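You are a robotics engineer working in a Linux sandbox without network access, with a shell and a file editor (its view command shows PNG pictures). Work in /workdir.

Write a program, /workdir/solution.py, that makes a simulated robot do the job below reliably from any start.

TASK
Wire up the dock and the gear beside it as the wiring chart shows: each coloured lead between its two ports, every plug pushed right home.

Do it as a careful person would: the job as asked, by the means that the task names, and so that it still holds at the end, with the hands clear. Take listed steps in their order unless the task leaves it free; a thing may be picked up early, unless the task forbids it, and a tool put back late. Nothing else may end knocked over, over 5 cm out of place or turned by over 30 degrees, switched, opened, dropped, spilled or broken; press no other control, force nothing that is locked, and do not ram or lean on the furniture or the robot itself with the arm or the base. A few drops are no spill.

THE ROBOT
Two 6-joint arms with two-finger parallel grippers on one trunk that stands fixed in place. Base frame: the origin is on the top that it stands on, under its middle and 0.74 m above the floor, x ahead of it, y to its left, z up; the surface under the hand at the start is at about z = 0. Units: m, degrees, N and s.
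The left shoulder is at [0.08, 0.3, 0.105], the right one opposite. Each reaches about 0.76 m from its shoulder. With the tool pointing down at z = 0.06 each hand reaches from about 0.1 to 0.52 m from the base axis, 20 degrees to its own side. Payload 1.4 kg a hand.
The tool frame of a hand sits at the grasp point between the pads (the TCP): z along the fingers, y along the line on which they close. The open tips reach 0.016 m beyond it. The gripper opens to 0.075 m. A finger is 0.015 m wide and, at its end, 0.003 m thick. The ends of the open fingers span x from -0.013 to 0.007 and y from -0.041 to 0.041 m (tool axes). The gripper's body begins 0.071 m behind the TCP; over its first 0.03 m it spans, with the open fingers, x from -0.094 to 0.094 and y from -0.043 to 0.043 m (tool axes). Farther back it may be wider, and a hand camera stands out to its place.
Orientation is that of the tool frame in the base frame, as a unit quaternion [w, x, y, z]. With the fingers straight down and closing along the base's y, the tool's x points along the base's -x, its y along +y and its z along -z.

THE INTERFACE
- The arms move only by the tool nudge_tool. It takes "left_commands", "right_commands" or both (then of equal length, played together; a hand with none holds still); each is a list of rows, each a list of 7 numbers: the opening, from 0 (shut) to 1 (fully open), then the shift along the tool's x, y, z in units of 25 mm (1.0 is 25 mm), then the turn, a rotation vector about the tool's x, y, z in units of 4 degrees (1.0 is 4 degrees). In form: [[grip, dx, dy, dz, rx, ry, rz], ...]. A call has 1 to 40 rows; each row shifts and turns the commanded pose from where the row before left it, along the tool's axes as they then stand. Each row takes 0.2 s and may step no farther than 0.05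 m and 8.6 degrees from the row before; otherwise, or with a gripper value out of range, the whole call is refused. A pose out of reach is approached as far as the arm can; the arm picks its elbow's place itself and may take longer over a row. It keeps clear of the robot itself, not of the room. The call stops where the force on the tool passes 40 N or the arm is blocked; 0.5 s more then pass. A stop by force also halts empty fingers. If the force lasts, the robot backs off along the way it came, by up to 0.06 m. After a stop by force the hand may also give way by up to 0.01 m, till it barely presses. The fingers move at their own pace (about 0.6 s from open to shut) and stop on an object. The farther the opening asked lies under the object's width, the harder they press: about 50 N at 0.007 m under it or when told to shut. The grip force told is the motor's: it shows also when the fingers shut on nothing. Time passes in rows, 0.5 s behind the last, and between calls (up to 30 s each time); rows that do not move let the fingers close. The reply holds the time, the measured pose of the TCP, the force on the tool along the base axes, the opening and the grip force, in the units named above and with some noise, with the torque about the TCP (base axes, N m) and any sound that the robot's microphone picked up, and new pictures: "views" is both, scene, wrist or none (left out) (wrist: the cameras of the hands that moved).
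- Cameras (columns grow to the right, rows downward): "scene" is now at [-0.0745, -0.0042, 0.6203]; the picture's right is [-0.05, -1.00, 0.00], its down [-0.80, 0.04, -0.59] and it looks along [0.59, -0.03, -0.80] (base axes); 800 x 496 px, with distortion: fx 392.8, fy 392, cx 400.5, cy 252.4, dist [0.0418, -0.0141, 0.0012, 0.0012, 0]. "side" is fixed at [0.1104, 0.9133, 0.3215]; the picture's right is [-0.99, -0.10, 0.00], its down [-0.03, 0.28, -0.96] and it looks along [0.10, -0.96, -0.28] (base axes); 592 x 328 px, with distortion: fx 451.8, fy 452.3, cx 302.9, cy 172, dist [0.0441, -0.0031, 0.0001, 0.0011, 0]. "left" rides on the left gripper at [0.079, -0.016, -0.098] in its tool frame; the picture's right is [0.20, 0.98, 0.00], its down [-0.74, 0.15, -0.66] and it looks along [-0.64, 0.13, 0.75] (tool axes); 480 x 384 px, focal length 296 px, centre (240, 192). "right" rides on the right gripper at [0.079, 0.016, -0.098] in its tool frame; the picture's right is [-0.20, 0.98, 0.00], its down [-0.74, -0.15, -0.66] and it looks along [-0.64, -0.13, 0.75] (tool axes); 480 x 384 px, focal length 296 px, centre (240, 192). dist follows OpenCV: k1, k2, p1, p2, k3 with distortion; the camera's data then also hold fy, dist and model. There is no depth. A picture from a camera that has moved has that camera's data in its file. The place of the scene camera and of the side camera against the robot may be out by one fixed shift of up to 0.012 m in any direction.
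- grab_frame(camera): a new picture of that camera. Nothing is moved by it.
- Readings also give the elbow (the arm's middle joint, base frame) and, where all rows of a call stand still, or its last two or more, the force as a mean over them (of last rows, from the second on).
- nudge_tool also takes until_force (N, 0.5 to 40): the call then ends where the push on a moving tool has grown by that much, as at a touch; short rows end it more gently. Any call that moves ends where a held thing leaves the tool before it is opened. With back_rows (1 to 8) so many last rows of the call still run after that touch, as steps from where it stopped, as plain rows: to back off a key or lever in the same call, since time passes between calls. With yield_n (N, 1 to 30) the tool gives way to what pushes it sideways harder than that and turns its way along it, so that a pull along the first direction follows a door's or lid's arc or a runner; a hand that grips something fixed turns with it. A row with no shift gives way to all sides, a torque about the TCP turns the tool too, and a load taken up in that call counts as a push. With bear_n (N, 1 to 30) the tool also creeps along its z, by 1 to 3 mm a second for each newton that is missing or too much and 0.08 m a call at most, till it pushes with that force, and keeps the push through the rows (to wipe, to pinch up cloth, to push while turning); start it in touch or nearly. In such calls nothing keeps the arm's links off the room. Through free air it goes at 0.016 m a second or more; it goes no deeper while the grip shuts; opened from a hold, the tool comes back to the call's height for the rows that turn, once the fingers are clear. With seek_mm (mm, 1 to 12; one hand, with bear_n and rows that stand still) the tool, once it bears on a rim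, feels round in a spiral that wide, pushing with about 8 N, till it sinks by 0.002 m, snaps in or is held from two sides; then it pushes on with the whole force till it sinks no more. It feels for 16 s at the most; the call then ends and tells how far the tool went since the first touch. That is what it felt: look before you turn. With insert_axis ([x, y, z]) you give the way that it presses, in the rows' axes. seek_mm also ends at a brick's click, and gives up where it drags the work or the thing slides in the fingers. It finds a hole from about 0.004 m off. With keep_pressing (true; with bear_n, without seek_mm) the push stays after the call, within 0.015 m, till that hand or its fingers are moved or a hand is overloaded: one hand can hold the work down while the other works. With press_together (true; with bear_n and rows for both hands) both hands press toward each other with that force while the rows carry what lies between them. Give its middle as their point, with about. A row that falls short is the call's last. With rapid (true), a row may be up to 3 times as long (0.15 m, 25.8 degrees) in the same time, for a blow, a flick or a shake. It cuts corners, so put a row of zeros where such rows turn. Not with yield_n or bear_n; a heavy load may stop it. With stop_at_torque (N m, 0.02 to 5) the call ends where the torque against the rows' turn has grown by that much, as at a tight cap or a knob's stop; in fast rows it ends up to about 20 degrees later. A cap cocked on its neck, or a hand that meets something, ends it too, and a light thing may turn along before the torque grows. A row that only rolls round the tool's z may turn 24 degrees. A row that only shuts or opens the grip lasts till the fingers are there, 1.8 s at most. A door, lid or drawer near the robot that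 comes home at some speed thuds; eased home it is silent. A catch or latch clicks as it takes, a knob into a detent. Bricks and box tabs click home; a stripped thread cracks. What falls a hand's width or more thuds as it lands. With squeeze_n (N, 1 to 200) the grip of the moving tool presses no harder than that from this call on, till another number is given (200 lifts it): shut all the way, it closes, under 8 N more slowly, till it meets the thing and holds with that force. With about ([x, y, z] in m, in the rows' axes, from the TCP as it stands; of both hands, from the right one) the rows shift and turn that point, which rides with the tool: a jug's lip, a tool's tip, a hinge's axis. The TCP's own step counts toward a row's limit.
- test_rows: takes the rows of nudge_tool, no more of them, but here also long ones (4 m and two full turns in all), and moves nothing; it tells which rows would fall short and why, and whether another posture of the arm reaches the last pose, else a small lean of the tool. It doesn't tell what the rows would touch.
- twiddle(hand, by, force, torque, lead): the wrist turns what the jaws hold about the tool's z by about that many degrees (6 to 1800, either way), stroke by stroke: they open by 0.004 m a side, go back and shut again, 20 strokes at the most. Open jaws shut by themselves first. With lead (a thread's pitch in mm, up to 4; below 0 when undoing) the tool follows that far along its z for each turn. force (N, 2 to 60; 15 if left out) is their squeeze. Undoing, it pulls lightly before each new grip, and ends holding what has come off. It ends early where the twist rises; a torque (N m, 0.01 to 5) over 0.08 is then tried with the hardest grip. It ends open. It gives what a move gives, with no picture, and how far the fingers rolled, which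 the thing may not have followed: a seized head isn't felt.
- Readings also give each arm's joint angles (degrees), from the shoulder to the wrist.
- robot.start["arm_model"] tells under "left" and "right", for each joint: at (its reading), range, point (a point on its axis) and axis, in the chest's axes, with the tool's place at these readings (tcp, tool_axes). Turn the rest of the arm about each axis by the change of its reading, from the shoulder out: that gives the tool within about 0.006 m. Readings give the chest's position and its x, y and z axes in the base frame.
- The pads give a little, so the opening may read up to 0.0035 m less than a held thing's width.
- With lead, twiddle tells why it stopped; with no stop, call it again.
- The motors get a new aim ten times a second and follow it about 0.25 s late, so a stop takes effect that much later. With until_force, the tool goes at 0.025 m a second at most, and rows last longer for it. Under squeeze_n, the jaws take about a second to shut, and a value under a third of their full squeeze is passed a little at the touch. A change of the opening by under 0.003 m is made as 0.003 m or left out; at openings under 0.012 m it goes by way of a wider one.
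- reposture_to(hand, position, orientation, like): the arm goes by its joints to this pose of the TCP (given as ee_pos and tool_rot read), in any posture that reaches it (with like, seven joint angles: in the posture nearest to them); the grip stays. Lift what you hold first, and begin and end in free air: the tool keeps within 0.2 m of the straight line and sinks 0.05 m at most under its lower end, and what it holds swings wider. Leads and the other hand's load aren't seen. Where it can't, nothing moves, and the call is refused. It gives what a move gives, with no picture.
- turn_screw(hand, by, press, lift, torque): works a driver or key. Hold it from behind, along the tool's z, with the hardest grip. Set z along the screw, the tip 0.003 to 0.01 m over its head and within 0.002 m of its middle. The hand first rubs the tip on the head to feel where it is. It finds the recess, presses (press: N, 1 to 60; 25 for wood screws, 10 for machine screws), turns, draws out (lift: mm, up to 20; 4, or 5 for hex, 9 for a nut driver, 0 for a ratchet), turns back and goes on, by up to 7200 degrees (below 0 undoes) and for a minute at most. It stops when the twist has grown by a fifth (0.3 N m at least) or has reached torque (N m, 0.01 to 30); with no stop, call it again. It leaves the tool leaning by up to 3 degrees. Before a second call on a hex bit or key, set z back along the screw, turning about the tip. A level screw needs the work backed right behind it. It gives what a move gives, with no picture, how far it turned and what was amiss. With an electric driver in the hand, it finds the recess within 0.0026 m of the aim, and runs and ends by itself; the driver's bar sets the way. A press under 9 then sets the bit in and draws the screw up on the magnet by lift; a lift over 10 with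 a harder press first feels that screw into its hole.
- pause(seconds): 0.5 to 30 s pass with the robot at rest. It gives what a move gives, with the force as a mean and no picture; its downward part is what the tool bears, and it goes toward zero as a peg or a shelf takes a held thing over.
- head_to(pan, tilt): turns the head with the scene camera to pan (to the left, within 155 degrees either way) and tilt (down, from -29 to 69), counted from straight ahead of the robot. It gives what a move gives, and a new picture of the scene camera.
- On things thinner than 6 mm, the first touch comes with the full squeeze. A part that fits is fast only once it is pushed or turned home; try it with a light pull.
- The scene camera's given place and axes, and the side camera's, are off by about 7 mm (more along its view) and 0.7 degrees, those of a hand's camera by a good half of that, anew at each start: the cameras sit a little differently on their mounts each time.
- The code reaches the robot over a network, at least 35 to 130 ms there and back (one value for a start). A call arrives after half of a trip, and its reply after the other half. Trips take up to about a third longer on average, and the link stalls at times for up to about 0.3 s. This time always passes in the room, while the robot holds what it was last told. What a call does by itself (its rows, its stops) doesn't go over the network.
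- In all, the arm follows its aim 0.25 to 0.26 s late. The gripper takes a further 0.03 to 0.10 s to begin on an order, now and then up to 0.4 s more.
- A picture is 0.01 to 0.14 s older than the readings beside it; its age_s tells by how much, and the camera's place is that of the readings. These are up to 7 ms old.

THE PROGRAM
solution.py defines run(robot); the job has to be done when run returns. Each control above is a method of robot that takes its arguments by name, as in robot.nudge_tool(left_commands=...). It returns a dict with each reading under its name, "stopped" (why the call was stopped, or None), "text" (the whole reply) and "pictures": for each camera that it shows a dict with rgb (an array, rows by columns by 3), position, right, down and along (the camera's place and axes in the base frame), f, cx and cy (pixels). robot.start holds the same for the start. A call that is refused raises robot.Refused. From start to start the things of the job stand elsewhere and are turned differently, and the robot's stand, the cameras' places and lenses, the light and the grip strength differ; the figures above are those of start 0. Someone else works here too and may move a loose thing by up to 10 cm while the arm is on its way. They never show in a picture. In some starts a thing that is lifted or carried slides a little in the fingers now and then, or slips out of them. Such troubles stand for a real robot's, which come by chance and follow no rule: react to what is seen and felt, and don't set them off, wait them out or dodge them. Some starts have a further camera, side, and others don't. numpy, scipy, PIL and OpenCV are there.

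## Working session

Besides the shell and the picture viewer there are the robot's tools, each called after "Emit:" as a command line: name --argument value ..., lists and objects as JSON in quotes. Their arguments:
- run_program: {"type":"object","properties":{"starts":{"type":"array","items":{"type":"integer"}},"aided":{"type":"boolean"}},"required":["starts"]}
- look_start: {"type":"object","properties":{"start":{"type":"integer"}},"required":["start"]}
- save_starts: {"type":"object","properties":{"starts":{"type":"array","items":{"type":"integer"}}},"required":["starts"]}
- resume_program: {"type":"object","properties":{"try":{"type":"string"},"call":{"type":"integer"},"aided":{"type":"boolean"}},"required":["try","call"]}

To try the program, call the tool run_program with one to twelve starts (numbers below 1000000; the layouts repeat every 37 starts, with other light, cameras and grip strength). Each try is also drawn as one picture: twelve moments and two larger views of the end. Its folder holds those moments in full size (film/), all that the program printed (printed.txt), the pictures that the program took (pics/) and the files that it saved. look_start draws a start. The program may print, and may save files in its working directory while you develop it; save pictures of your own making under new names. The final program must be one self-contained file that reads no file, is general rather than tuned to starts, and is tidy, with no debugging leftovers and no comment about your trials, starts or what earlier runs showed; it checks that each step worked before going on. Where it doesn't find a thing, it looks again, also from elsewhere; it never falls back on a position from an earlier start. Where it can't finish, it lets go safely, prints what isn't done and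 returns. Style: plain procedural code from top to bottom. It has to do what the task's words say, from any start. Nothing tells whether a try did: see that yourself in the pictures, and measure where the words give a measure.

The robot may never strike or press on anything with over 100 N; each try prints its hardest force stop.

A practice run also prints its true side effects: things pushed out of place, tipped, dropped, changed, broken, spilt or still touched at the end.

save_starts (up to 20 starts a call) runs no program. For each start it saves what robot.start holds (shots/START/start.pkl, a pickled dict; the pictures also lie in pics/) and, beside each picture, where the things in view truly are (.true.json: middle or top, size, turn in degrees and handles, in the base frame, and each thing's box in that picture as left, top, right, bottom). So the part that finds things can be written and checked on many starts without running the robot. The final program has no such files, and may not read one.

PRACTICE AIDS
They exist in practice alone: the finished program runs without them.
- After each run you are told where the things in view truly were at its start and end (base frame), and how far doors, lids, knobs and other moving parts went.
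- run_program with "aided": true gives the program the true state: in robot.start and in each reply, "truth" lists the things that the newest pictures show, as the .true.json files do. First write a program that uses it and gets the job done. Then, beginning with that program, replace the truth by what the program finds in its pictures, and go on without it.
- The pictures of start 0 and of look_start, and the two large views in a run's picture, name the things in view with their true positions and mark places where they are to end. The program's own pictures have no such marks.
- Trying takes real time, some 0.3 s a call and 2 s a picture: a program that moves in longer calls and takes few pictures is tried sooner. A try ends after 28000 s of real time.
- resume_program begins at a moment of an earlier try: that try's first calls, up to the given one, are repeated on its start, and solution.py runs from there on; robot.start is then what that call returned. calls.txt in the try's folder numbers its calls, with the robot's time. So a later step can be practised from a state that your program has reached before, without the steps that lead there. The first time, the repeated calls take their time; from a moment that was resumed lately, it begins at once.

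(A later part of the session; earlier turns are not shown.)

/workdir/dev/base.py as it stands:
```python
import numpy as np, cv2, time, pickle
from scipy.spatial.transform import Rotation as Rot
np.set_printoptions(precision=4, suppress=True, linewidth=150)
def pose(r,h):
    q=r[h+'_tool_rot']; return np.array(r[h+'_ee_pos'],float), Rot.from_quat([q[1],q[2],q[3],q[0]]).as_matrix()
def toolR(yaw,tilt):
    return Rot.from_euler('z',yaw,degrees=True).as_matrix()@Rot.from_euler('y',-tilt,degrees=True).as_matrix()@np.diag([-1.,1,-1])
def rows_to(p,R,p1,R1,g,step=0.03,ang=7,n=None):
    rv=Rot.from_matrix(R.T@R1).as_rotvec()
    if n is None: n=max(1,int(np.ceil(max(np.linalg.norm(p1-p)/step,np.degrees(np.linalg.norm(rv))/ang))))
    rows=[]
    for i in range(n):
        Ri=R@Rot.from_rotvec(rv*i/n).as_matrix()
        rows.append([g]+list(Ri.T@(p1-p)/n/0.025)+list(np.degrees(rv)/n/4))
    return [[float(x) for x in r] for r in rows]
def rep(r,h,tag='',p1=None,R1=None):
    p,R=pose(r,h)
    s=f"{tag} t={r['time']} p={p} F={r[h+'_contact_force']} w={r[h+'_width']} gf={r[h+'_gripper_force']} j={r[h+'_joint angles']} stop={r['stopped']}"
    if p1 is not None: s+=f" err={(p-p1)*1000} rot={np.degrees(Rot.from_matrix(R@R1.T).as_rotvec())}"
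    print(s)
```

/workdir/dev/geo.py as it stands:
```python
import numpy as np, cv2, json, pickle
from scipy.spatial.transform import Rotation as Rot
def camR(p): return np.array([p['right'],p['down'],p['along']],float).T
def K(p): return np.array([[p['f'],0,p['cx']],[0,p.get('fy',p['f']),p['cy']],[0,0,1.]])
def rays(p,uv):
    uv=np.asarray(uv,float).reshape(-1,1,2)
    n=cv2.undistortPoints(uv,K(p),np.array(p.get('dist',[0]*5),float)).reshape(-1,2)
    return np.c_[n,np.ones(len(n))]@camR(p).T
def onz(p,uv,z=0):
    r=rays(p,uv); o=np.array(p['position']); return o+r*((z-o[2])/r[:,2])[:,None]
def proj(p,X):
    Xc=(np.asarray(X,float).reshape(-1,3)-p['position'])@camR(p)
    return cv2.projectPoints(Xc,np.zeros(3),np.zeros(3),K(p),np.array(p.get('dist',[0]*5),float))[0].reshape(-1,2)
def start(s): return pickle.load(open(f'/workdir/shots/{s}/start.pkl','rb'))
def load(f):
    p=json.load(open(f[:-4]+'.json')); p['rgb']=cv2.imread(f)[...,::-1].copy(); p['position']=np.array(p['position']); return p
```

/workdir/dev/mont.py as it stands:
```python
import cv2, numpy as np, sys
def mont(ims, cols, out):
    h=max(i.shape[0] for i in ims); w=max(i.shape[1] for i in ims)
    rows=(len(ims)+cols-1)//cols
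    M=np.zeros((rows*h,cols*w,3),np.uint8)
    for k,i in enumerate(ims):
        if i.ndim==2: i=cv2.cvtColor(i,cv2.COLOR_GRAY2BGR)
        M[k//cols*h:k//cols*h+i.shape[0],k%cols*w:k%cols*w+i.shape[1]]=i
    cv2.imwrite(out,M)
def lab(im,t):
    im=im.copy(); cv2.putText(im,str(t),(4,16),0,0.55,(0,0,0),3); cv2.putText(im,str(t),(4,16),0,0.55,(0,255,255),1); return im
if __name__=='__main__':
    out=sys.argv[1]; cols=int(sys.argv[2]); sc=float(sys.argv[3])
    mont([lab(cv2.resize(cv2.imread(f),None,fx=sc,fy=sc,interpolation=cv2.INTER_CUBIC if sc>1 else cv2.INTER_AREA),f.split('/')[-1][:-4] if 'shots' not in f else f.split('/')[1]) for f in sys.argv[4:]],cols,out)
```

View /workdir/v/a.png

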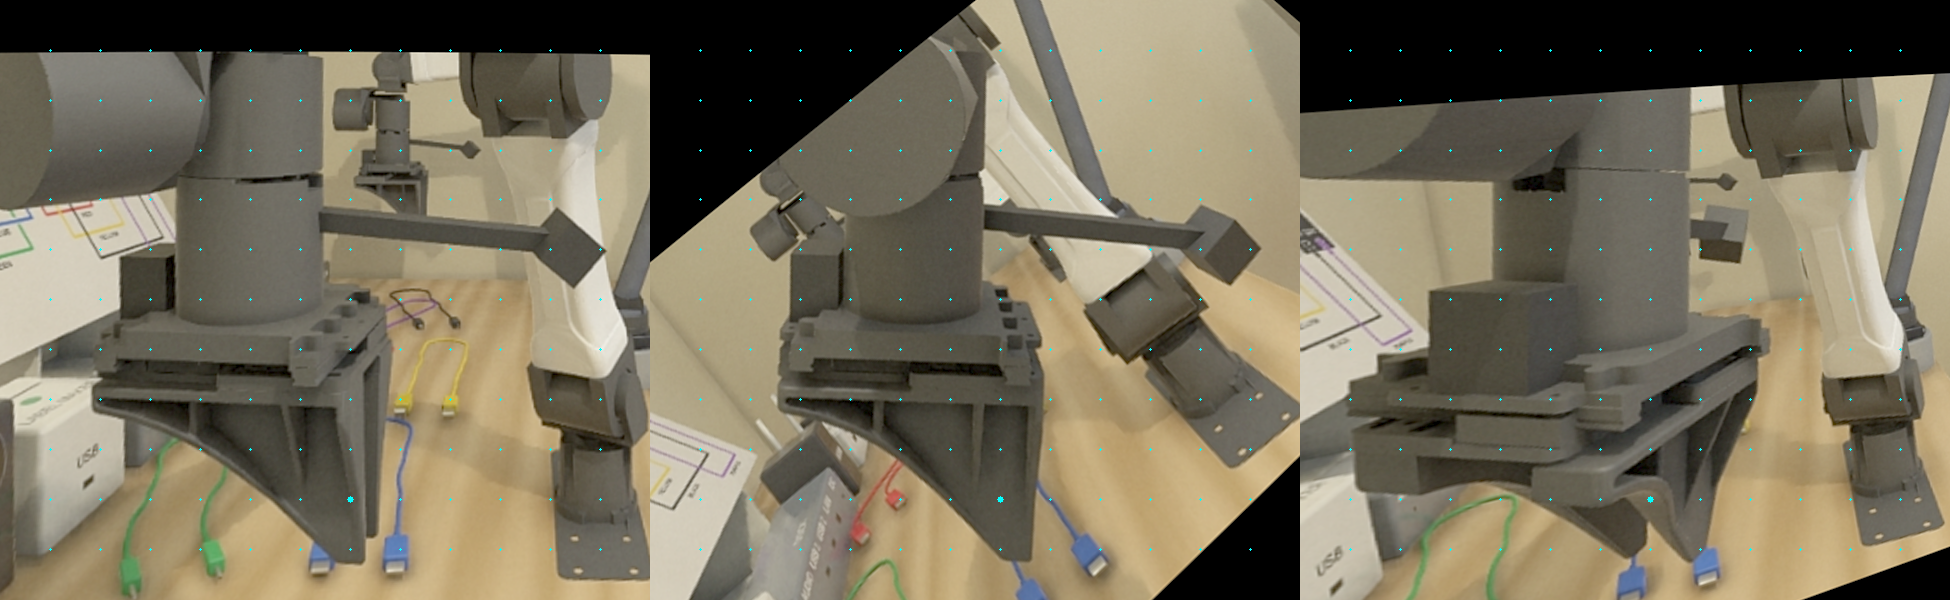

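View /workdir/v/b.png

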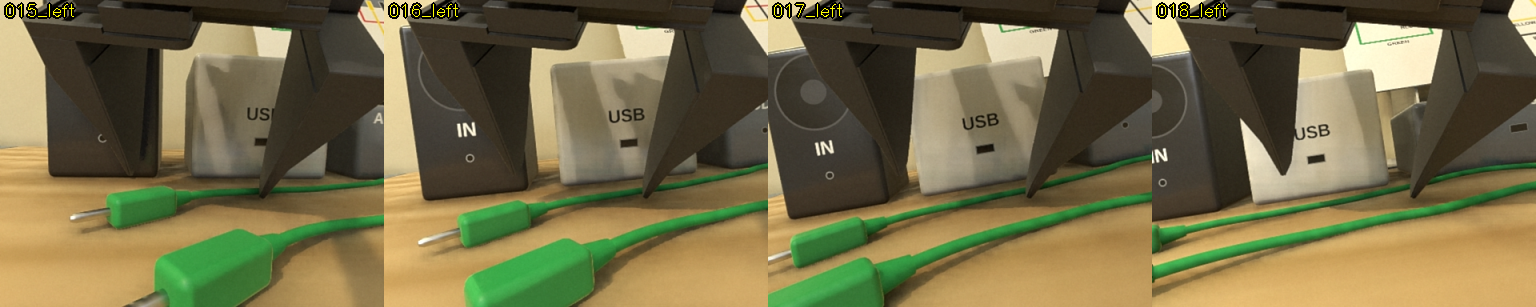

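```bash
cd /workdir/dev; python3 - <<'E'
import cv2,glob,numpy as np,pickle
from geo import *
from base import *
def fk(m,q):
    T=np.eye(4)
    for a,p,d in zip(m['axis'],m['point'],np.radians(np.array(q)-m['at'])):
        R=Rot.from_rotvec(np.array(a)*d).as_matrix(); M=np.eye(4); M[:3,:3]=R; M[:3,3]=p-R@p; T=T@M
    return T[:3,:3]@m['tcp']+T[:3,3]+[0,0,0.105], T[:3,:3]@np.array(m['tool_axes']).T
for d in ('005','006'):
  log=pickle.load(open(f'/workdir/runs/{d}_start0/log.pkl','rb'))
  for h in ('left','right'):
    m=log[0]['arm_model'][h]; E=[]
    for r in log:
        if h+'_ee_pos' not in r: continue
        p,R=fk(m,r[h+'_joint angles']); p1,R1=pose(r,h)
        E.append(np.r_[(p-p1)*1000,np.degrees(Rot.from_matrix(R@R1.T).as_rotvec())])
    print(h,np.abs(E).max(0))
for r in log[1:24]:
    if 'left_ee_pos' in r:
        p,R=pose(r,'left'); print(r['time'],p,'tilt %.1f'%np.degrees(np.arcsin(-R[2,0])),'roll %.1f'%np.degrees(np.arcsin(R[2,1])),'cam z',(p+R@[0.079,-0.016,-0.098])[2].round(4),'tips',(p+R@[0,0.04,0.016])[2].round(4),(p+R@[0,-0.04,0.016])[2].round(4),r['left_contact_force'][2],r['left_joint angles'])
print(log[3]['text'][-600:]); print(log[4]['text'][-900:])
for s in (0,2,12):
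    m=start(s)['arm_model']['left']; print(m['at']); print(fk(m,[0,0,0,90,0,90,0]))
E
```

```text
left [0.5012 0.5078 0.7243 0.133  0.1771 0.1792]
right [0.4833 0.3236 0.6838 0.1911 0.1506 0.1235]
left [0.4105 0.5142 0.5477 0.1397 0.1761 0.1462]
right [0.3877 0.5324 0.429  0.1582 0.1619 0.1651]
1.8 [0.3016 0.2982 0.1592] tilt 0.3 roll -0.5 cam z 0.2569 tips 0.1429 0.1435 1.4 [0.1, 3.0, 0.0, 93.7, 83.0, 89.6, 0.6]
3.6 [0.3014 0.2982 0.1592] tilt 0.3 roll -0.2 cam z 0.2568 tips 0.143 0.1434 1.0 [0.1, 3.0, 0.0, 93.7, 83.0, 89.7, 0.6]
6.8 [0.2    0.6006 0.1589] tilt 0.0 roll 0.5 cam z 0.2568 tips 0.1432 0.1426 -2.6 [-58.5, 18.2, 0.0, 75.6, 85.7, 90.3, -57.7]
7.9 [0.1813 0.6139 0.1664] tilt 0.1 roll 0.8 cam z 0.264 tips 0.151 0.1498 -0.8 [-62.1, 18.7, 0.0, 73.3, 87.3, 90.2, -62.6]
10.2 [0.1771 0.6125 0.1834] tilt 39.4 roll -0.7 cam z 0.2092 tips 0.1705 0.1715 2.1 [-81.8, 9.6, 0.0, 83.2, 81.8, 50.9, -80.3]
13.5 [0.1778 0.6306 0.1841] tilt 7.6 roll -5.3 cam z 0.2718 tips 0.1646 0.172 -4.1 [-72.9, 23.0, 0.0, 62.4, 87.0, 84.7, 0.0]
17.3 [0.278  0.4371 0.0961] tilt 24.8 roll 6.0 cam z 0.1498 tips 0.0858 0.0775 1.8 [-34.0, -16.6, 0.0, 126.1, 48.3, 77.0, -42.6]
19.3 [0.4043 0.3867 0.0681] tilt 44.3 roll 6.6 cam z 0.0802 tips 0.0614 0.0522 2.6 [-18.5, -7.1, 0.0, 133.4, 10.8, 74.3, -25.5]
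20.7 [0.4202 0.3836 0.0255] tilt 44.1 roll 5.3 cam z 0.0389 tips 0.0178 0.0104 4.8 [-17.5, 1.7, 0.0, 135.5, 0.7, 74.0, -24.5]
22.1 [0.4177 0.3653 0.0293] tilt 44.0 roll 11.4 cam z 0.039 tips 0.0262 0.0103 9.4 [-10.7, -2.0, 0.0, 140.2, -4.1, 83.7, -22.0]
23.5 [0.4162 0.3389 0.0307] tilt 44.0 roll 15.1 cam z 0.0374 tips 0.0304 0.0095 14.5 [-2.6, -3.7, 0.0, 142.9, -7.0, 93.3, -17.6]
24.9 [0.4132 0.2962 0.0304] tilt 46.3 roll 14.2 cam z 0.0326 tips 0.0299 0.0103 11.0 [6.4, -4.8, 0.0, 145.0, -9.4, 99.6, -10.5]
26.4 [0.4091 0.2662 0.0306] tilt 46.6 roll 16.9 cam z 0.0296 tips 0.0322 0.009 17.3 [15.2, -4.0, 0.0, 145.2, -9.9, 109.3, -5.6]
27.8 [0.4052 0.2293 0.0308] tilt 48.0 roll 17.2 cam z 0.0262 tips 0.0331 0.0093 14.6 [23.9, -1.9, 0.0, 143.8, -9.5, 117.1, 0.8]
29.2 [0.3999 0.196  0.0306] tilt 48.5 roll 18.6 cam z 0.0232 tips 0.0341 0.0086 17.7 [31.8, 1.2, 0.0, 141.0, -7.3, 124.7, 6.6]
30.8 [0.3949 0.1663 0.0305] tilt 48.8 roll 21.5 cam z 0.0188 tips 0.0364 0.0071 21.4 [39.0, 5.8, 0.0, 136.7, -3.8, 133.1, 11.8]
32.2 [0.3895 0.1288 0.0304] tilt 49.3 roll 21.9 cam z 0.0169 tips 0.0367 0.007 22.2 [45.2, 10.1, 0.0, 131.2, 0.8, 137.5, 17.5]
33.6 [0.3839 0.0961 0.0301] tilt 49.4 roll 24.1 cam z 0.0132 tips 0.0383 0.0057 24.7 [50.8, 15.5, 0.0, 124.6, 6.6, 142.7, 22.3]
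35.0 [0.3802 0.0723 0.0354] tilt 49.1 roll 27.9 cam z 0.0132 tips 0.0468 0.0093 5.3 [55.0, 20.4, 0.0, 117.8, 13.1, 148.5, 25.5]
36.5 [0.3822 0.0611 0.0373] tilt 42.4 roll 39.4 cam z 0.0108 tips 0.0567 0.0059 18.0 [57.7, 28.0, 0.0, 109.4, 21.2, 156.2, 23.5]
2, 0.0, 75.6, 85.7, 90.3, -57.7]
left_elbow: [0.1138, 0.387, 0.3559]
right_ee_pos: [0.3007, -0.2998, 0.1602]
right_tool_rot: [0.003, 0.006, 1.0, 0.003]
right_contact_force: [2.7, 0.0, 0.7]
right_mean force: [2.57, 0.35, 0.78]
right_moment: [0.03, -0.03, -0.05]
right_width: 0.0749
right_gripper_force: 0.1
right_joint angles: [-0.2, 2.8, 0.0, 93.7, 83.2, 89.7, 0.4]
right_elbow: [0.0929, -0.2999, 0.369]
left joints allow a turn about the tool's z of: [60.0, -180.0]
chest position: [-0.0002, 0.0001, 0.105]
chest axes: [[1.0, 0.0, 0.0], [0.0, 1.0, 0.0], [0.0, 0.0, 1.0]]
head pan, tilt: [-2.8, 53.5]
4]
left_tool_rot: [0.001, 0.004, 1.0, 0.007]
left_contact_force: [-0.3, -0.7, -0.8]
left_moment: [0.09, 0.02, 0.06]
left_width: 0.0148
left_gripper_force: 0.1
left_joint angles: [-62.1, 18.7, 0.0, 73.3, 87.3, 90.2, -62.6]
left_elbow: [0.109, 0.392, 0.3551]
left hand out of reach, approached as far as the arm can: row 2 (row 2: joint 4 at its end (1 is at the shoulder); short by 0.029 m and 2.0 degrees)
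right_ee_pos: [0.3007, -0.2998, 0.1602]
right_tool_rot: [0.003, 0.006, 1.0, 0.003]
right_contact_force: [1.9, 0.5, -0.1]
right_moment: [0.05, -0.04, -0.02]
right_width: 0.0749
right_gripper_force: 0.0
right_joint angles: [-0.2, 2.8, 0.0, 93.7, 83.2, 89.7, 0.4]
right_elbow: [0.0929, -0.2999, 0.369]
left joints allow a turn about the tool's z of: [50.0, -10.0]
chest position: [-0.0002, 0.0001, 0.105]
chest axes: [[1.0, 0.0, 0.0], [0.0, 1.0, 0.0], [0.0, 0.0, 1.0]]
head pan, tilt: [-2.8, 53.5]
[0.29, 24.66, 0.0, 75.26, 79.55, 89.47, 0.8]
(array([0.5653, 0.3   , 0.3851]), array([[ 0.0002,  0.0001,  1.    ],
       [-0.    ,  1.    , -0.    ],
       [-1.    , -0.    ,  0.0001]]))
[-48.35, 3.66, 0.0, 99.81, 76.94, 90.4, -47.92]
(array([0.5653, 0.3   , 0.3851]), array([[ 0.0001,  0.0001,  1.    ],
       [ 0.    ,  1.    , -0.0001],
       [-1.    ,  0.    ,  0.0001]]))
[0.26, 24.83, 0.0, 73.4, 81.47, 89.59, 0.67]
(array([0.5653, 0.3   , 0.3851]), array([[-0.,  0.,  1.],
       [-0.,  1.,  0.],
       [-1., -0.,  0.]]))
```

```bash
cd /workdir/dev; python3 - <<'E'
from geo import *
import glob
from mont import *
def rect(p,y0,x0=0.47,res=0.0004):
    zs=np.arange(0.07,-0.005,-res); ys=np.arange(y0+0.12,y0-0.12,-res)
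    Z,Y=np.meshgrid(zs,ys,indexing='ij')
    uv=proj(p,np.c_[x0+0*Z.ravel(),Y.ravel(),Z.ravel()]).reshape(len(zs),len(ys),2).astype(np.float32)
    return cv2.remap(p['rgb'][...,::-1],uv[...,0],uv[...,1],cv2.INTER_CUBIC)
fs=sorted(glob.glob('../runs/006_start0/pics/*right.png'))[2:]+[f'../runs/004_start0/pics/00{i}_left.png' for i in (2,3,4,6)]+sorted(glob.glob('../runs/005_start0/pics/*left.png'))[1:9]
ims=[]
for f in fs:
    p=load(f); y0=p['position'][1]
    ims.append(lab(rect(p,y0),f[-14:-4]+' %.3f'%y0))
mont(ims,3,'../v/a.png')
E
```

```text
(no output)
```

View /workdir/v/a.png

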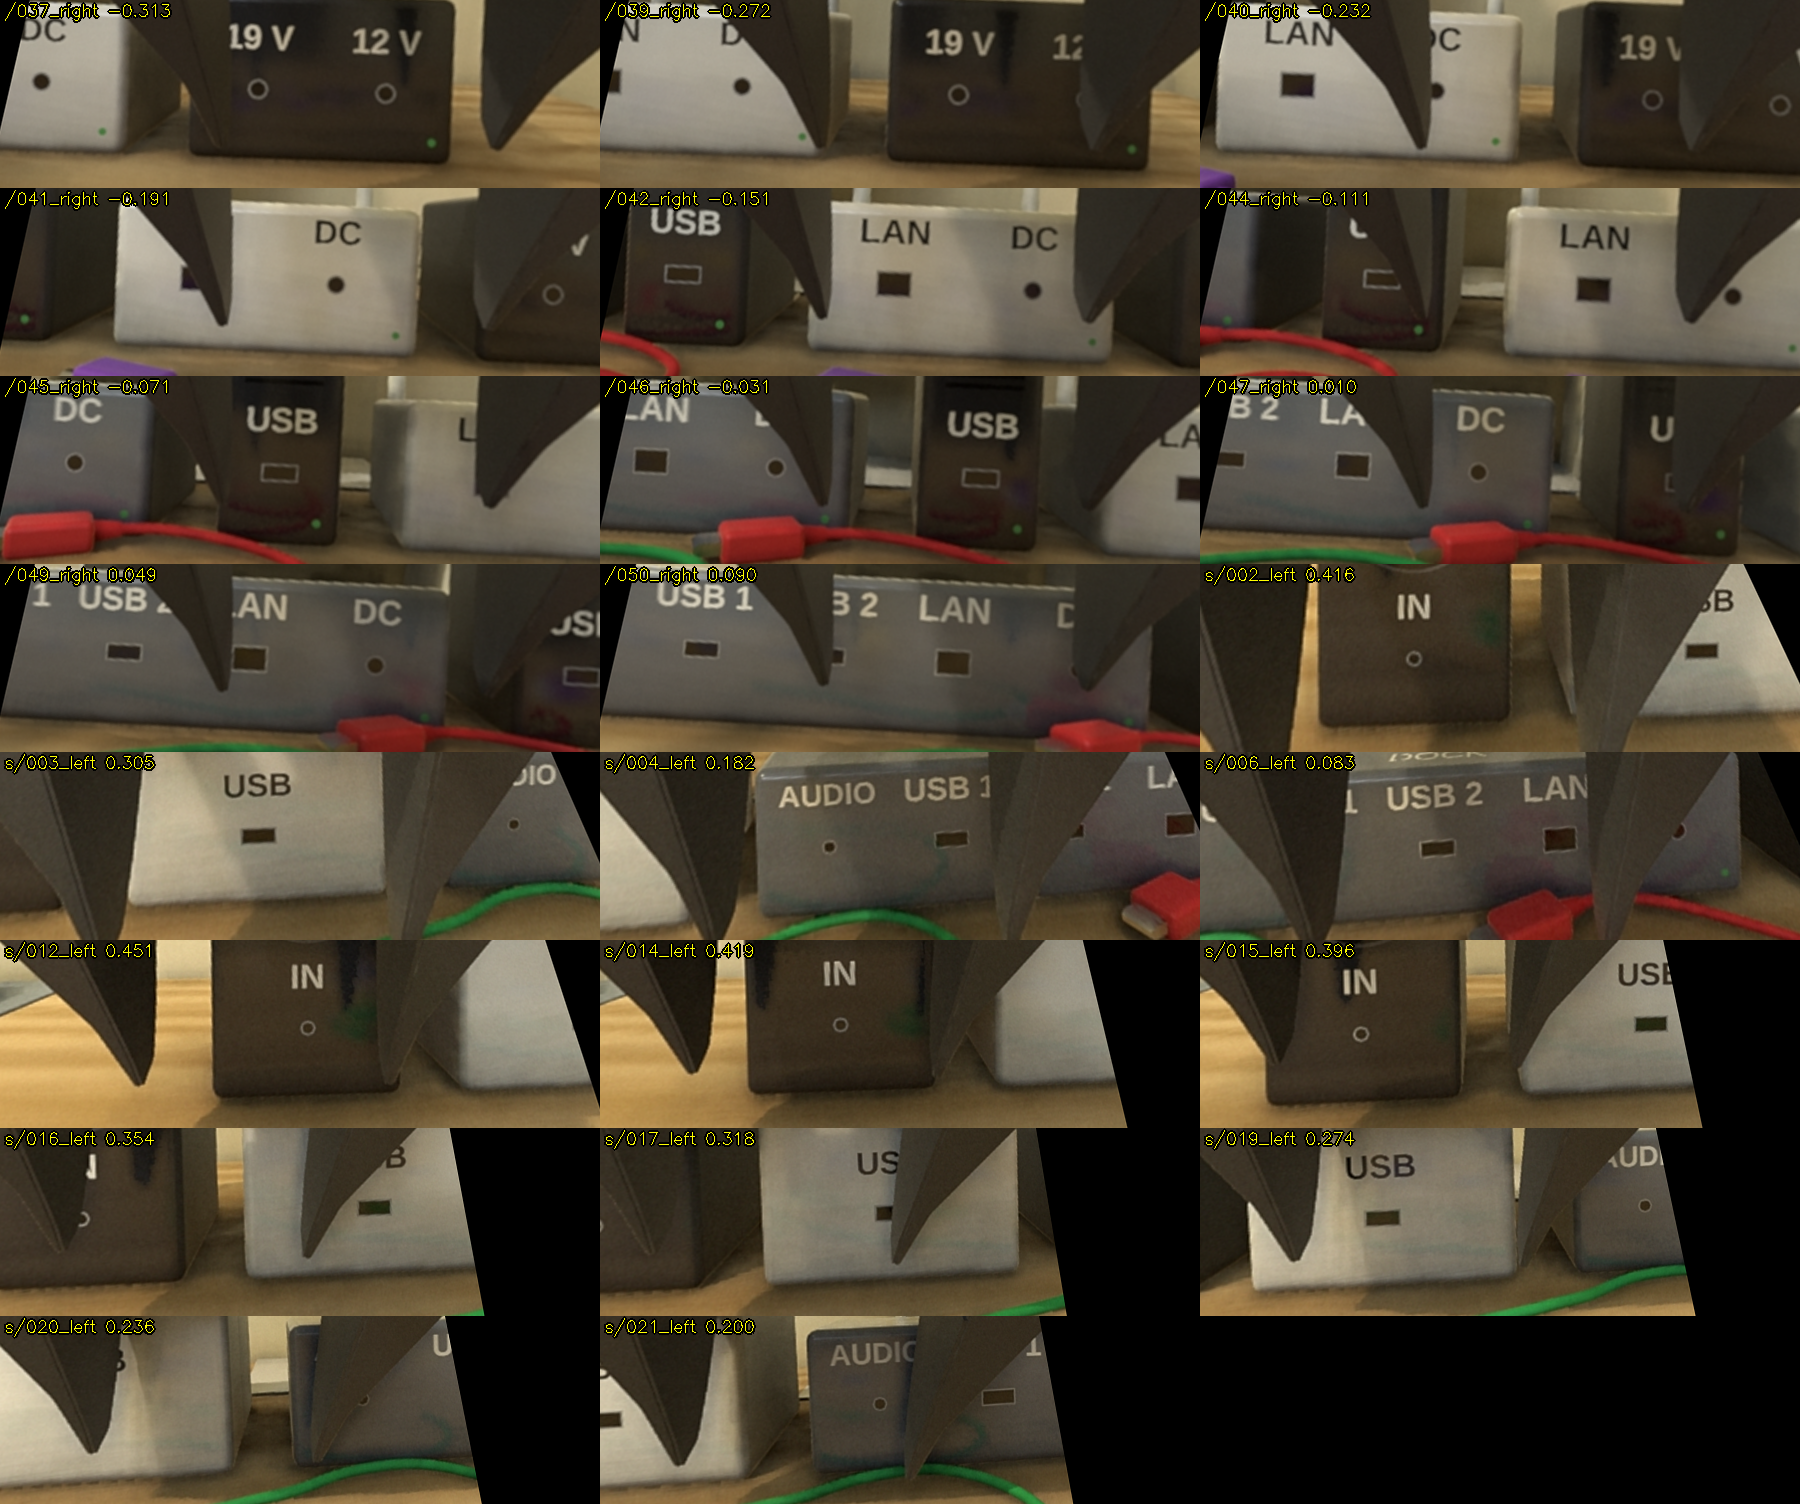

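```bash
cd /workdir/dev; cat > rowloc.py <<'E'
import numpy as np, cv2
from scipy.spatial.transform import Rotation as Rot
from scipy.optimize import least_squares
FONT = {
    'I': (4.0, [[2, 0, 2, 10]]),
    'N': (10.5, [[1.9, 0, 1.9, 10, 2.2, 10, 8.2, 0, 8.6, 0, 8.6, 10]]),
    'U': (10.5, [[1.9, 10, 1.9, 3.6, 2.8, 1.4, 5.2, .7, 7.6, 1.4, 8.5, 3.6, 8.5, 10]]),
    'S': (9.7, [[7.8, 7.8, 6.9, 9, 4.8, 9.3, 2.6, 8.8, 1.9, 7.3, 2.9, 5.8, 6.9, 4.5, 8.1, 2.9, 7.3, 1.2, 4.8, .7, 2.4, 1.2, 1.5, 2.4]]),
    'B': (10.5, [[2, 5.2, 6.5, 5.2, 8.3, 4.4, 8.8, 2.9, 8.2, 1.4, 6.3, .8, 2, .8, 2, 9.2, 6, 9.2, 7.6, 8.7, 8.1, 7.4, 7.6, 6, 6, 5.2]]),
    'A': (10.5, [[1.4, 0, 5.2, 10, 9.1, 0], [2.7, 3.3, 7.8, 3.3]]),
    'D': (10.5, [[2, .8, 2, 9.2, 5, 9.2, 7.5, 8.3, 8.8, 6, 8.8, 4, 7.5, 1.7, 5, .8, 2, .8]]),
    'O': (11.3, [[5.6, .7, 3.1, 1.5, 1.7, 3.8, 1.7, 6.2, 3.1, 8.5, 5.6, 9.3, 8.2, 8.5, 9.6, 6.2, 9.6, 3.8, 8.2, 1.5, 5.6, .7]]),
    'L': (8.9, [[2, 10, 2, .8, 7.6, .8]]),
    'C': (10.5, [[8.8, 7.5, 7.7, 8.8, 5.6, 9.3, 3.2, 8.6, 1.7, 6.2, 1.7, 3.8, 3.2, 1.4, 5.6, .7, 7.8, 1.3, 9, 2.8]]),
    'V': (9.7, [[1.2, 10, 4.8, 0, 8.5, 10]]),
    '1': (8.1, [[1.7, 7.8, 4.4, 9.5, 4.4, .7], [1.7, .7, 7, .7]]),
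    '2': (8.1, [[1.6, 7.6, 2.4, 9, 4.1, 9.3, 5.8, 8.8, 6.4, 7.2, 5.5, 5.4, 2.6, 3, 1.4, .8, 6.8, .8]]),
    '9': (8.1, [[6.4, 6, 5.4, 4.5, 3.8, 4.1, 2.1, 4.8, 1.5, 6.7, 2.2, 8.7, 3.9, 9.3, 5.8, 8.5, 6.6, 5.2, 5.8, 1.6, 3.9, .7, 1.9, 1.7]]),
    ' ': (4.0, [])}
# kind, y, label, cap, label dy, label z, face shade
PORTS = [['audio', .330, 'IN', .0100, 0, .0455, 50], ['usb', .210, 'USB', .0095, 0, .0455, 190], ['audio', .100, 'AUDIO', .0084, 0, .0455, 90],
         ['usb', .050, 'USB 1', .0092, 0, .0455, 90], ['usb', 0., 'USB 2', .0092, 0, .0455, 90], ['lan', -.050, 'LAN', .0095, 0, .0455, 90], ['dc', -.100, 'DC', .0095, 0, .0455, 90],
         ['usb', -.183, 'USB', .0095, 0, .0455, 50], ['lan', -.268, 'LAN', .0095, 0, .0455, 190], ['dc', -.324, 'DC', .0095, 0, .0455, 190],
         ['dc', -.413, '19 V', .0095, 0, .0455, 50], ['dc', -.465, '12 V', .0095, 0, .0455, 50]]
PORT_Z = .025
HOLE = {'audio': (.0044, .0044), 'usb': (.0128, .0054), 'lan': (.0126, .009), 'dc': (.0064, .0064)}
RES = .0004
def make_marks(PORTS=PORTS):
    marks = []
    k = 8 / RES
    for n, (kind, y, text, cap, dy, z, shade) in enumerate(PORTS):
        s = cap / 10
        left = y + dy + s * sum(FONT[c][0] for c in text) / 2
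        edges = np.cumsum([0] + [FONT[c][0] for c in text])
        sheet = np.zeros((int(.02 * k), int(.06 * k)), np.uint8)
        for c, e in zip(text, edges):
            for line in FONT[c][1]:
                pts = np.reshape(line, (-1, 2)) + [e, -5]
                cv2.polylines(sheet, [np.int32(pts * [s * k, -s * k] + [.006 * k, .01 * k])], False, 255, int(1.85 * s * k))
        sheet[:int((.01 - 5.1 * s) * k)] = sheet[int((.01 + 5.1 * s) * k):] = 0
        sheet = cv2.GaussianBlur(cv2.resize(sheet, None, fx=1 / 8, fy=1 / 8, interpolation=cv2.INTER_AREA).astype(np.float32), (0, 0), .9)
        for j, (c, e) in enumerate(zip(text, edges)):
            if c != ' ':
                a = int(round((.006 + (e - .6) * s) / RES)); b = int(round((.006 + (e + FONT[c][0] + .6) * s) / RES))
                if c == 'I': a, b = a - 3, b + 3
                patch = sheet[7:43, a:b] * (1 if shade < 128 else -1)
                marks.append((np.array([0, left + .006 - (a + b) / 2 * RES, z]), patch, n, j))
        w, h = HOLE[kind]
        W, H = 2 * int((w / 2 + .003) / RES), 2 * int((h / 2 + .003) / RES)
        gy, gx = (np.mgrid[:H * 8, :W * 8] + .5 - np.array([H * 4, W * 4])[:, None, None]) / k
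        out = np.hypot(gx, gy) - w / 2 if w == h else np.maximum(abs(gx) - w / 2, abs(gy) - h / 2)
        patch = np.where(out < 0, 42, np.where(out < .0006, 150, shade)).astype(np.float32)
        marks.append((np.array([0, y, PORT_Z]), cv2.GaussianBlur(cv2.resize(patch, (W, H), interpolation=cv2.INTER_AREA), (0, 0), .9), n, -1))
    return marks
MARKS = make_marks()
def camT(p):
    T = np.eye(4); T[:3, :3] = Rot.from_matrix(np.array([p['right'], p['down'], p['along']], float).T).as_matrix(); T[:3, 3] = p['position']; return T
def project(p, T, X):
    c = (np.reshape(X, (-1, 3)) - T[:3, 3]) @ T[:3, :3]
    return c[:, :2] / np.maximum(c[:, 2:], 1e-3) * p['f'] + [p['cx'] - .5, p['cy'] - .5]
def front_view(p, gray, T, y0, z0, w, h):
    K = np.array([[p['f'], 0, p['cx'] - .5], [0, p['f'], p['cy'] - .5], [0, 0, 1]])
    H = K @ T[:3, :3].T @ np.c_[[0, -RES, 0], [0, 0, -RES], np.array([0, y0 + RES * (w - 1) / 2, z0 + RES * (h - 1) / 2]) - T[:3, 3]]
    return cv2.warpPerspective(gray, H, (w, h), flags=cv2.INTER_CUBIC | cv2.WARP_INVERSE_MAP, borderMode=cv2.BORDER_REPLICATE)
def match_marks(p, gray, T, reach, peaks, least, marks):
    found = []
    m = int(reach / RES)
    for i, (at, patch, _, _) in enumerate(marks):
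        u, v = project(p, T, at)[0]
        edge = 6 - reach * 1000
        if not (edge < u < gray.shape[1] - edge and edge < v < gray.shape[0] - edge) or np.linalg.norm(at - T[:3, 3]) > .33: continue
        view = front_view(p, gray, T, at[1], at[2], patch.shape[1] + 2 * m, patch.shape[0] + 2 * m)
        score = cv2.matchTemplate(view, patch, cv2.TM_CCOEFF_NORMED)
        top = (score == cv2.dilate(score, np.ones((7, 7)))) & (score > least)
        top[[0, -1]] = top[:, [0, -1]] = False
        for r, c in sorted(zip(*np.nonzero(top)), key=lambda rc: -score[rc])[:peaks]:
            a, b = score[r, c - 1:c + 2], score[r - 1:r + 2, c]
            dc = (a[0] - a[2]) / (2 * (a[0] - 2 * a[1] + a[2]) - 1e-9); dr = (b[0] - b[2]) / (2 * (b[0] - 2 * b[1] + b[2]) - 1e-9)
            found.append((i, at[1], at[2], at[1] - (c + dc - m) * RES, at[2] - (r + dr - m) * RES, score[r, c]))
    return np.array(found).reshape(-1, 6)
def moved(T, x):
    M = T.copy(); M[:3, :3] = Rot.from_rotvec(x[3:]).as_matrix() @ T[:3, :3]; M[:3, 3] += x[:3]; return M
def locate(p, T0, reach=.025, marks=MARKS, sig=(.012, .06)):
    gray = cv2.cvtColor(p['rgb'], cv2.COLOR_RGB2GRAY).astype(np.float32)
    f = match_marks(p, gray, T0, reach, 4, .55, marks)
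    if len(f) < 3: return None
    a, b = f[:, 1] + 1j * f[:, 2], f[:, 3] + 1j * f[:, 4]
    i, j = np.nonzero(np.triu(abs(a[:, None] - a) > .008))
    s = (b[i] - b[j]) / (a[i] - a[j])
    ok = abs(s - 1) < .16
    if not ok.any(): return None
    i, s = i[ok], s[ok]
    miss = abs(b[i, None] + s[:, None] * (a - a[i, None]) - b)
    tol = .001 + .03 * abs(a - a[i, None])
    best = np.argmax(((miss < tol) * (f[:, 5] - .45)).sum(1))
    f = f[miss[best] < tol[best]]
    T, x = T0, np.zeros(6)
    for rnd in range(4):
        if len(f) < 3: return None
        X = np.c_[0 * f[:, 0], f[:, 1:3]]; uv = project(p, T, np.c_[0 * f[:, 0], f[:, 3:5]])
        w = ((f[:, 5] - .5) / .4)[:, None] / (1. if rnd == 0 else .25)
        def res(x):
            e = ((project(p, moved(T0, x), X) - uv) * w)
            n = np.linalg.norm(e, axis=1, keepdims=True) + 1e-9
            return np.r_[(e * np.sqrt(4 * np.log1p(n ** 2 / 4)) / n).ravel(), x[:3] / sig[0], x[3:] / sig[1]]
        x = least_squares(res, x, x_scale=[.001] * 3 + [.01] * 3).x
        T = moved(T0, x)
        if rnd < 3: f = match_marks(p, gray, T, (.004, .002, .0016)[rnd], 1, .72, marks)
    err = np.linalg.norm(project(p, T, X) - uv, axis=1)
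    good = err < 1
    return T, f[good, 0].astype(int), uv[good], f[good, 5], err[good]
E
cat > ba.py <<'E'
from geo import *
from rowloc import *
import rowloc, glob, sys
from mont import *
from scipy.sparse import lil_matrix
fs=[f for d in ('004','005','006') for f in sorted(glob.glob(f'../runs/{d}_start0/pics/*t.png'))]
pics=[]
ROW=np.eye(4); ROW[:3,3]=[0.47,0.117,0]
for f in fs:
    p=load(f); p['name']=f[8:11]+f[-14:-4]
    if p['along'][0]>0.6 and p['position'][2]<0.2: pics.append(p)
print(len(pics))
PORTS=[list(x) for x in PORTS]
for it in range(4):
    marks=make_marks(PORTS); obs=[]
    for p in pics:
        T0=np.linalg.inv(ROW)@camT(p); r=locate(p,T0,marks=marks)
        if r is not None and len(r[1])>=6: obs.append((p,T0)+r)
    nm=len(marks); P0=np.array([m[0] for m in marks])
    def res(x):
        P=P0.copy(); P[:,1:]+=x[:2*nm].reshape(-1,2); out=[]
        for k,o in enumerate(obs):
            out.append(((project(o[0],moved(o[2],x[2*nm+6*k:2*nm+6*k+6]),P[o[3]])-o[4])*((o[5]-.5)/.4)[:,None]).ravel()/.2)
            out.append(x[2*nm+6*k:2*nm+6*k+6]/np.array([.01]*3+[.03]*3))
        g=[]
        for i,m in enumerate(marks):
            g+=[x[2*i]/(1e-5 if m[3]==-1 and m[2] in (2,3,4,5,6) else .01), x[2*i+1]/(1e-5 if m[3]==-1 else .01)]
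        return np.concatenate(out+[g])
    x=np.zeros(2*nm+6*len(obs)); S=lil_matrix((len(res(x)),len(x)),dtype=int); r0=0
    for k,o in enumerate(obs):
        for j,i in enumerate(o[3]): S[r0+2*j:r0+2*j+2,2*i:2*i+2]=1
        S[r0:r0+2*len(o[3])+6,2*nm+6*k:2*nm+6*k+6]=1; r0+=2*len(o[3])+6
    for i in range(2*nm): S[r0+i,i]=1
    for rep in range(6):
        from scipy.optimize._numdiff import approx_derivative, group_columns
        J=approx_derivative(res,x,method='2-point',abs_step=1e-6,sparsity=S).toarray(); r=res(x); w=1/(1+(r/3)**2); w[r0:]=1
        x-=np.linalg.solve(J.T@(J*w[:,None]),J.T@(r*w))
    D=x[:2*nm].reshape(-1,2); cnt=np.bincount(np.concatenate([o[3] for o in obs]),minlength=nm)
    print('it',it,len(obs),'rms px',np.sqrt(np.mean(np.concatenate([o[6] for o in obs])**2)))
    for n,P in enumerate(PORTS):
        ids=[i for i,m in enumerate(marks) if m[2]==n and m[3]>=0 and cnt[i]>0]; ip=[i for i,m in enumerate(marks) if m[2]==n and m[3]<0][0]
        c=P[1]+P[4]; ys=P0[ids,1]-c; k,b=np.polyfit(ys,ys+D[ids,0],1)
        P[1]+=D[ip,0]; P[4]+=b-D[ip,0]; P[3]*=k if len(P[2])>2 else 1; P[5]+=D[ids,1].mean()
        if it==3: print([P[0],round(P[1],4),P[2],round(P[3],5),round(P[4],5),round(P[5],5),P[6]],'k %.3f'%k,cnt[ids+[ip]],(D[ids+[ip]]*1000).round(2).T.tolist(), [round(np.mean([s for o in obs for j,s in zip(o[3],o[5]) if j==i] or [0]),2) for i in ids+[ip]])
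pickle.dump((PORTS,obs),open('ba.pkl','wb'))
# fused texture
acc=[]
for o in obs:
    p=o[0]; T=o[2]; st=[]
    for n,P in enumerate(PORTS):
        k=sum(marks[i][2]==n for i in o[3])
        if k>=len(P[2].replace(' ',''))+1: acc.append((n,front_view(p,p['rgb'][...,::-1].astype(np.float32),T,P[1],.033,130,110)))
ims=[cv2.resize(np.mean([a for m,a in acc if m==n] or [np.zeros((110,130,3))],0).clip(0,255).astype(np.uint8),None,fx=2.4,fy=2.4,interpolation=cv2.INTER_CUBIC) for n in range(12)]
mont(ims,6,'../v/a.png')
E
time python3 ba.py 2>&1 | sed 's/np.float64//g'
```

```text
81
it 0 67 rms px 0.41035174605024766
it 1 71 rms px 0.13825450971337142
it 2 71 rms px 0.13611755081434895
it 3 71 rms px 0.1357499299483352
['audio', (0.33), 'IN', 0.01, (-1e-05), (0.04615), 50] k 0.988 [5 7 6] [[-0.05, 0.03, 0.01], [0.0, 0.0, -0.0]] [(0.98), (0.97), (0.96)]
['usb', (0.2099), 'USB', (0.0094), (0.00011), (0.04612), 190] k 1.000 [15 16 16 17] [[-0.01, 0.03, -0.01, 0.0], [-0.11, 0.04, 0.07, 0.0]] [(0.95), (0.94), (0.95), (0.99)]
['audio', (0.1), 'AUDIO', (0.00836), (0.0003), (0.04613), 90] k 0.999 [22 24 24 23 22 28] [[0.01, -0.05, 0.02, 0.02, 0.0, -0.0], [0.13, -0.14, 0.01, -0.03, 0.02, -0.0]] [(0.95), (0.95), (0.94), (0.94), (0.94), (0.95)]
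['usb', (0.05), 'USB 1', (0.00908), (0.0001), (0.04612), 90] k 1.001 [21 20 21 25 23] [[0.03, -0.01, -0.04, 0.02, 0.0], [-0.11, 0.02, 0.03, 0.05, 0.0]] [(0.96), (0.94), (0.95), (0.95), (0.95)]
['usb', (-0.0), 'USB 2', (0.00908), (0.00027), (0.04614), 90] k 1.000 [23 23 22 24 25] [[0.01, -0.0, -0.02, 0.01, -0.0], [-0.11, 0.03, 0.03, 0.06, -0.0]] [(0.96), (0.95), (0.96), (0.96), (0.95)]
['lan', (-0.05), 'LAN', (0.00971), (0.0003), (0.04619), 90] k 1.000 [25 22 20 29] [[0.01, -0.01, 0.01, 0.0], [-0.06, 0.11, -0.06, 0.0]] [(0.97), (0.95), (0.97), (0.93)]
['dc', (-0.1), 'DC', 0.0095, (0.00015), (0.04616), 90] k 0.980 [18 16 20] [[-0.1, 0.1, -0.0], [0.0, -0.0, 0.0]] [(0.96), (0.95), (0.96)]
['usb', (-0.1822), 'USB', (0.00944), (4e-05), (0.04615), 50] k 1.001 [18 20 19 21] [[-0.01, 0.01, -0.03, -0.0], [-0.1, 0.04, 0.07, 0.0]] [(0.94), (0.95), (0.96), (0.9)]
['lan', (-0.2673), 'LAN', (0.00971), (0.00031), (0.04628), 190] k 0.999 [15 16 15 19] [[0.02, -0.0, 0.03, 0.0], [-0.07, 0.11, -0.03, -0.0]] [(0.96), (0.95), (0.95), (0.98)]
['dc', (-0.3233), 'DC', 0.0095, (0.00016), (0.04622), 190] k 0.981 [17 16 23] [[-0.09, 0.1, 0.01], [0.01, -0.01, -0.0]] [(0.94), (0.94), (0.97)]
['dc', (-0.4115), '19 V', (0.00945), (0.00024), (0.04615), 50] k 1.001 [17 15 15 20] [[0.06, -0.05, 0.02, 0.02], [0.09, 0.03, -0.11, 0.0]] [(0.93), (0.95), (0.96), (0.92)]
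['dc', (-0.4635), '12 V', (0.00955), (0.00031), (0.04609), 50] k 1.000 [14 13 12 13] [[0.04, 0.0, 0.03, 0.02], [0.04, 0.07, -0.1, -0.0]] [(0.96), (0.97), (0.96), (0.93)]
real	0m17.669s
user	0m18.822s
sys	0m0.327s
```

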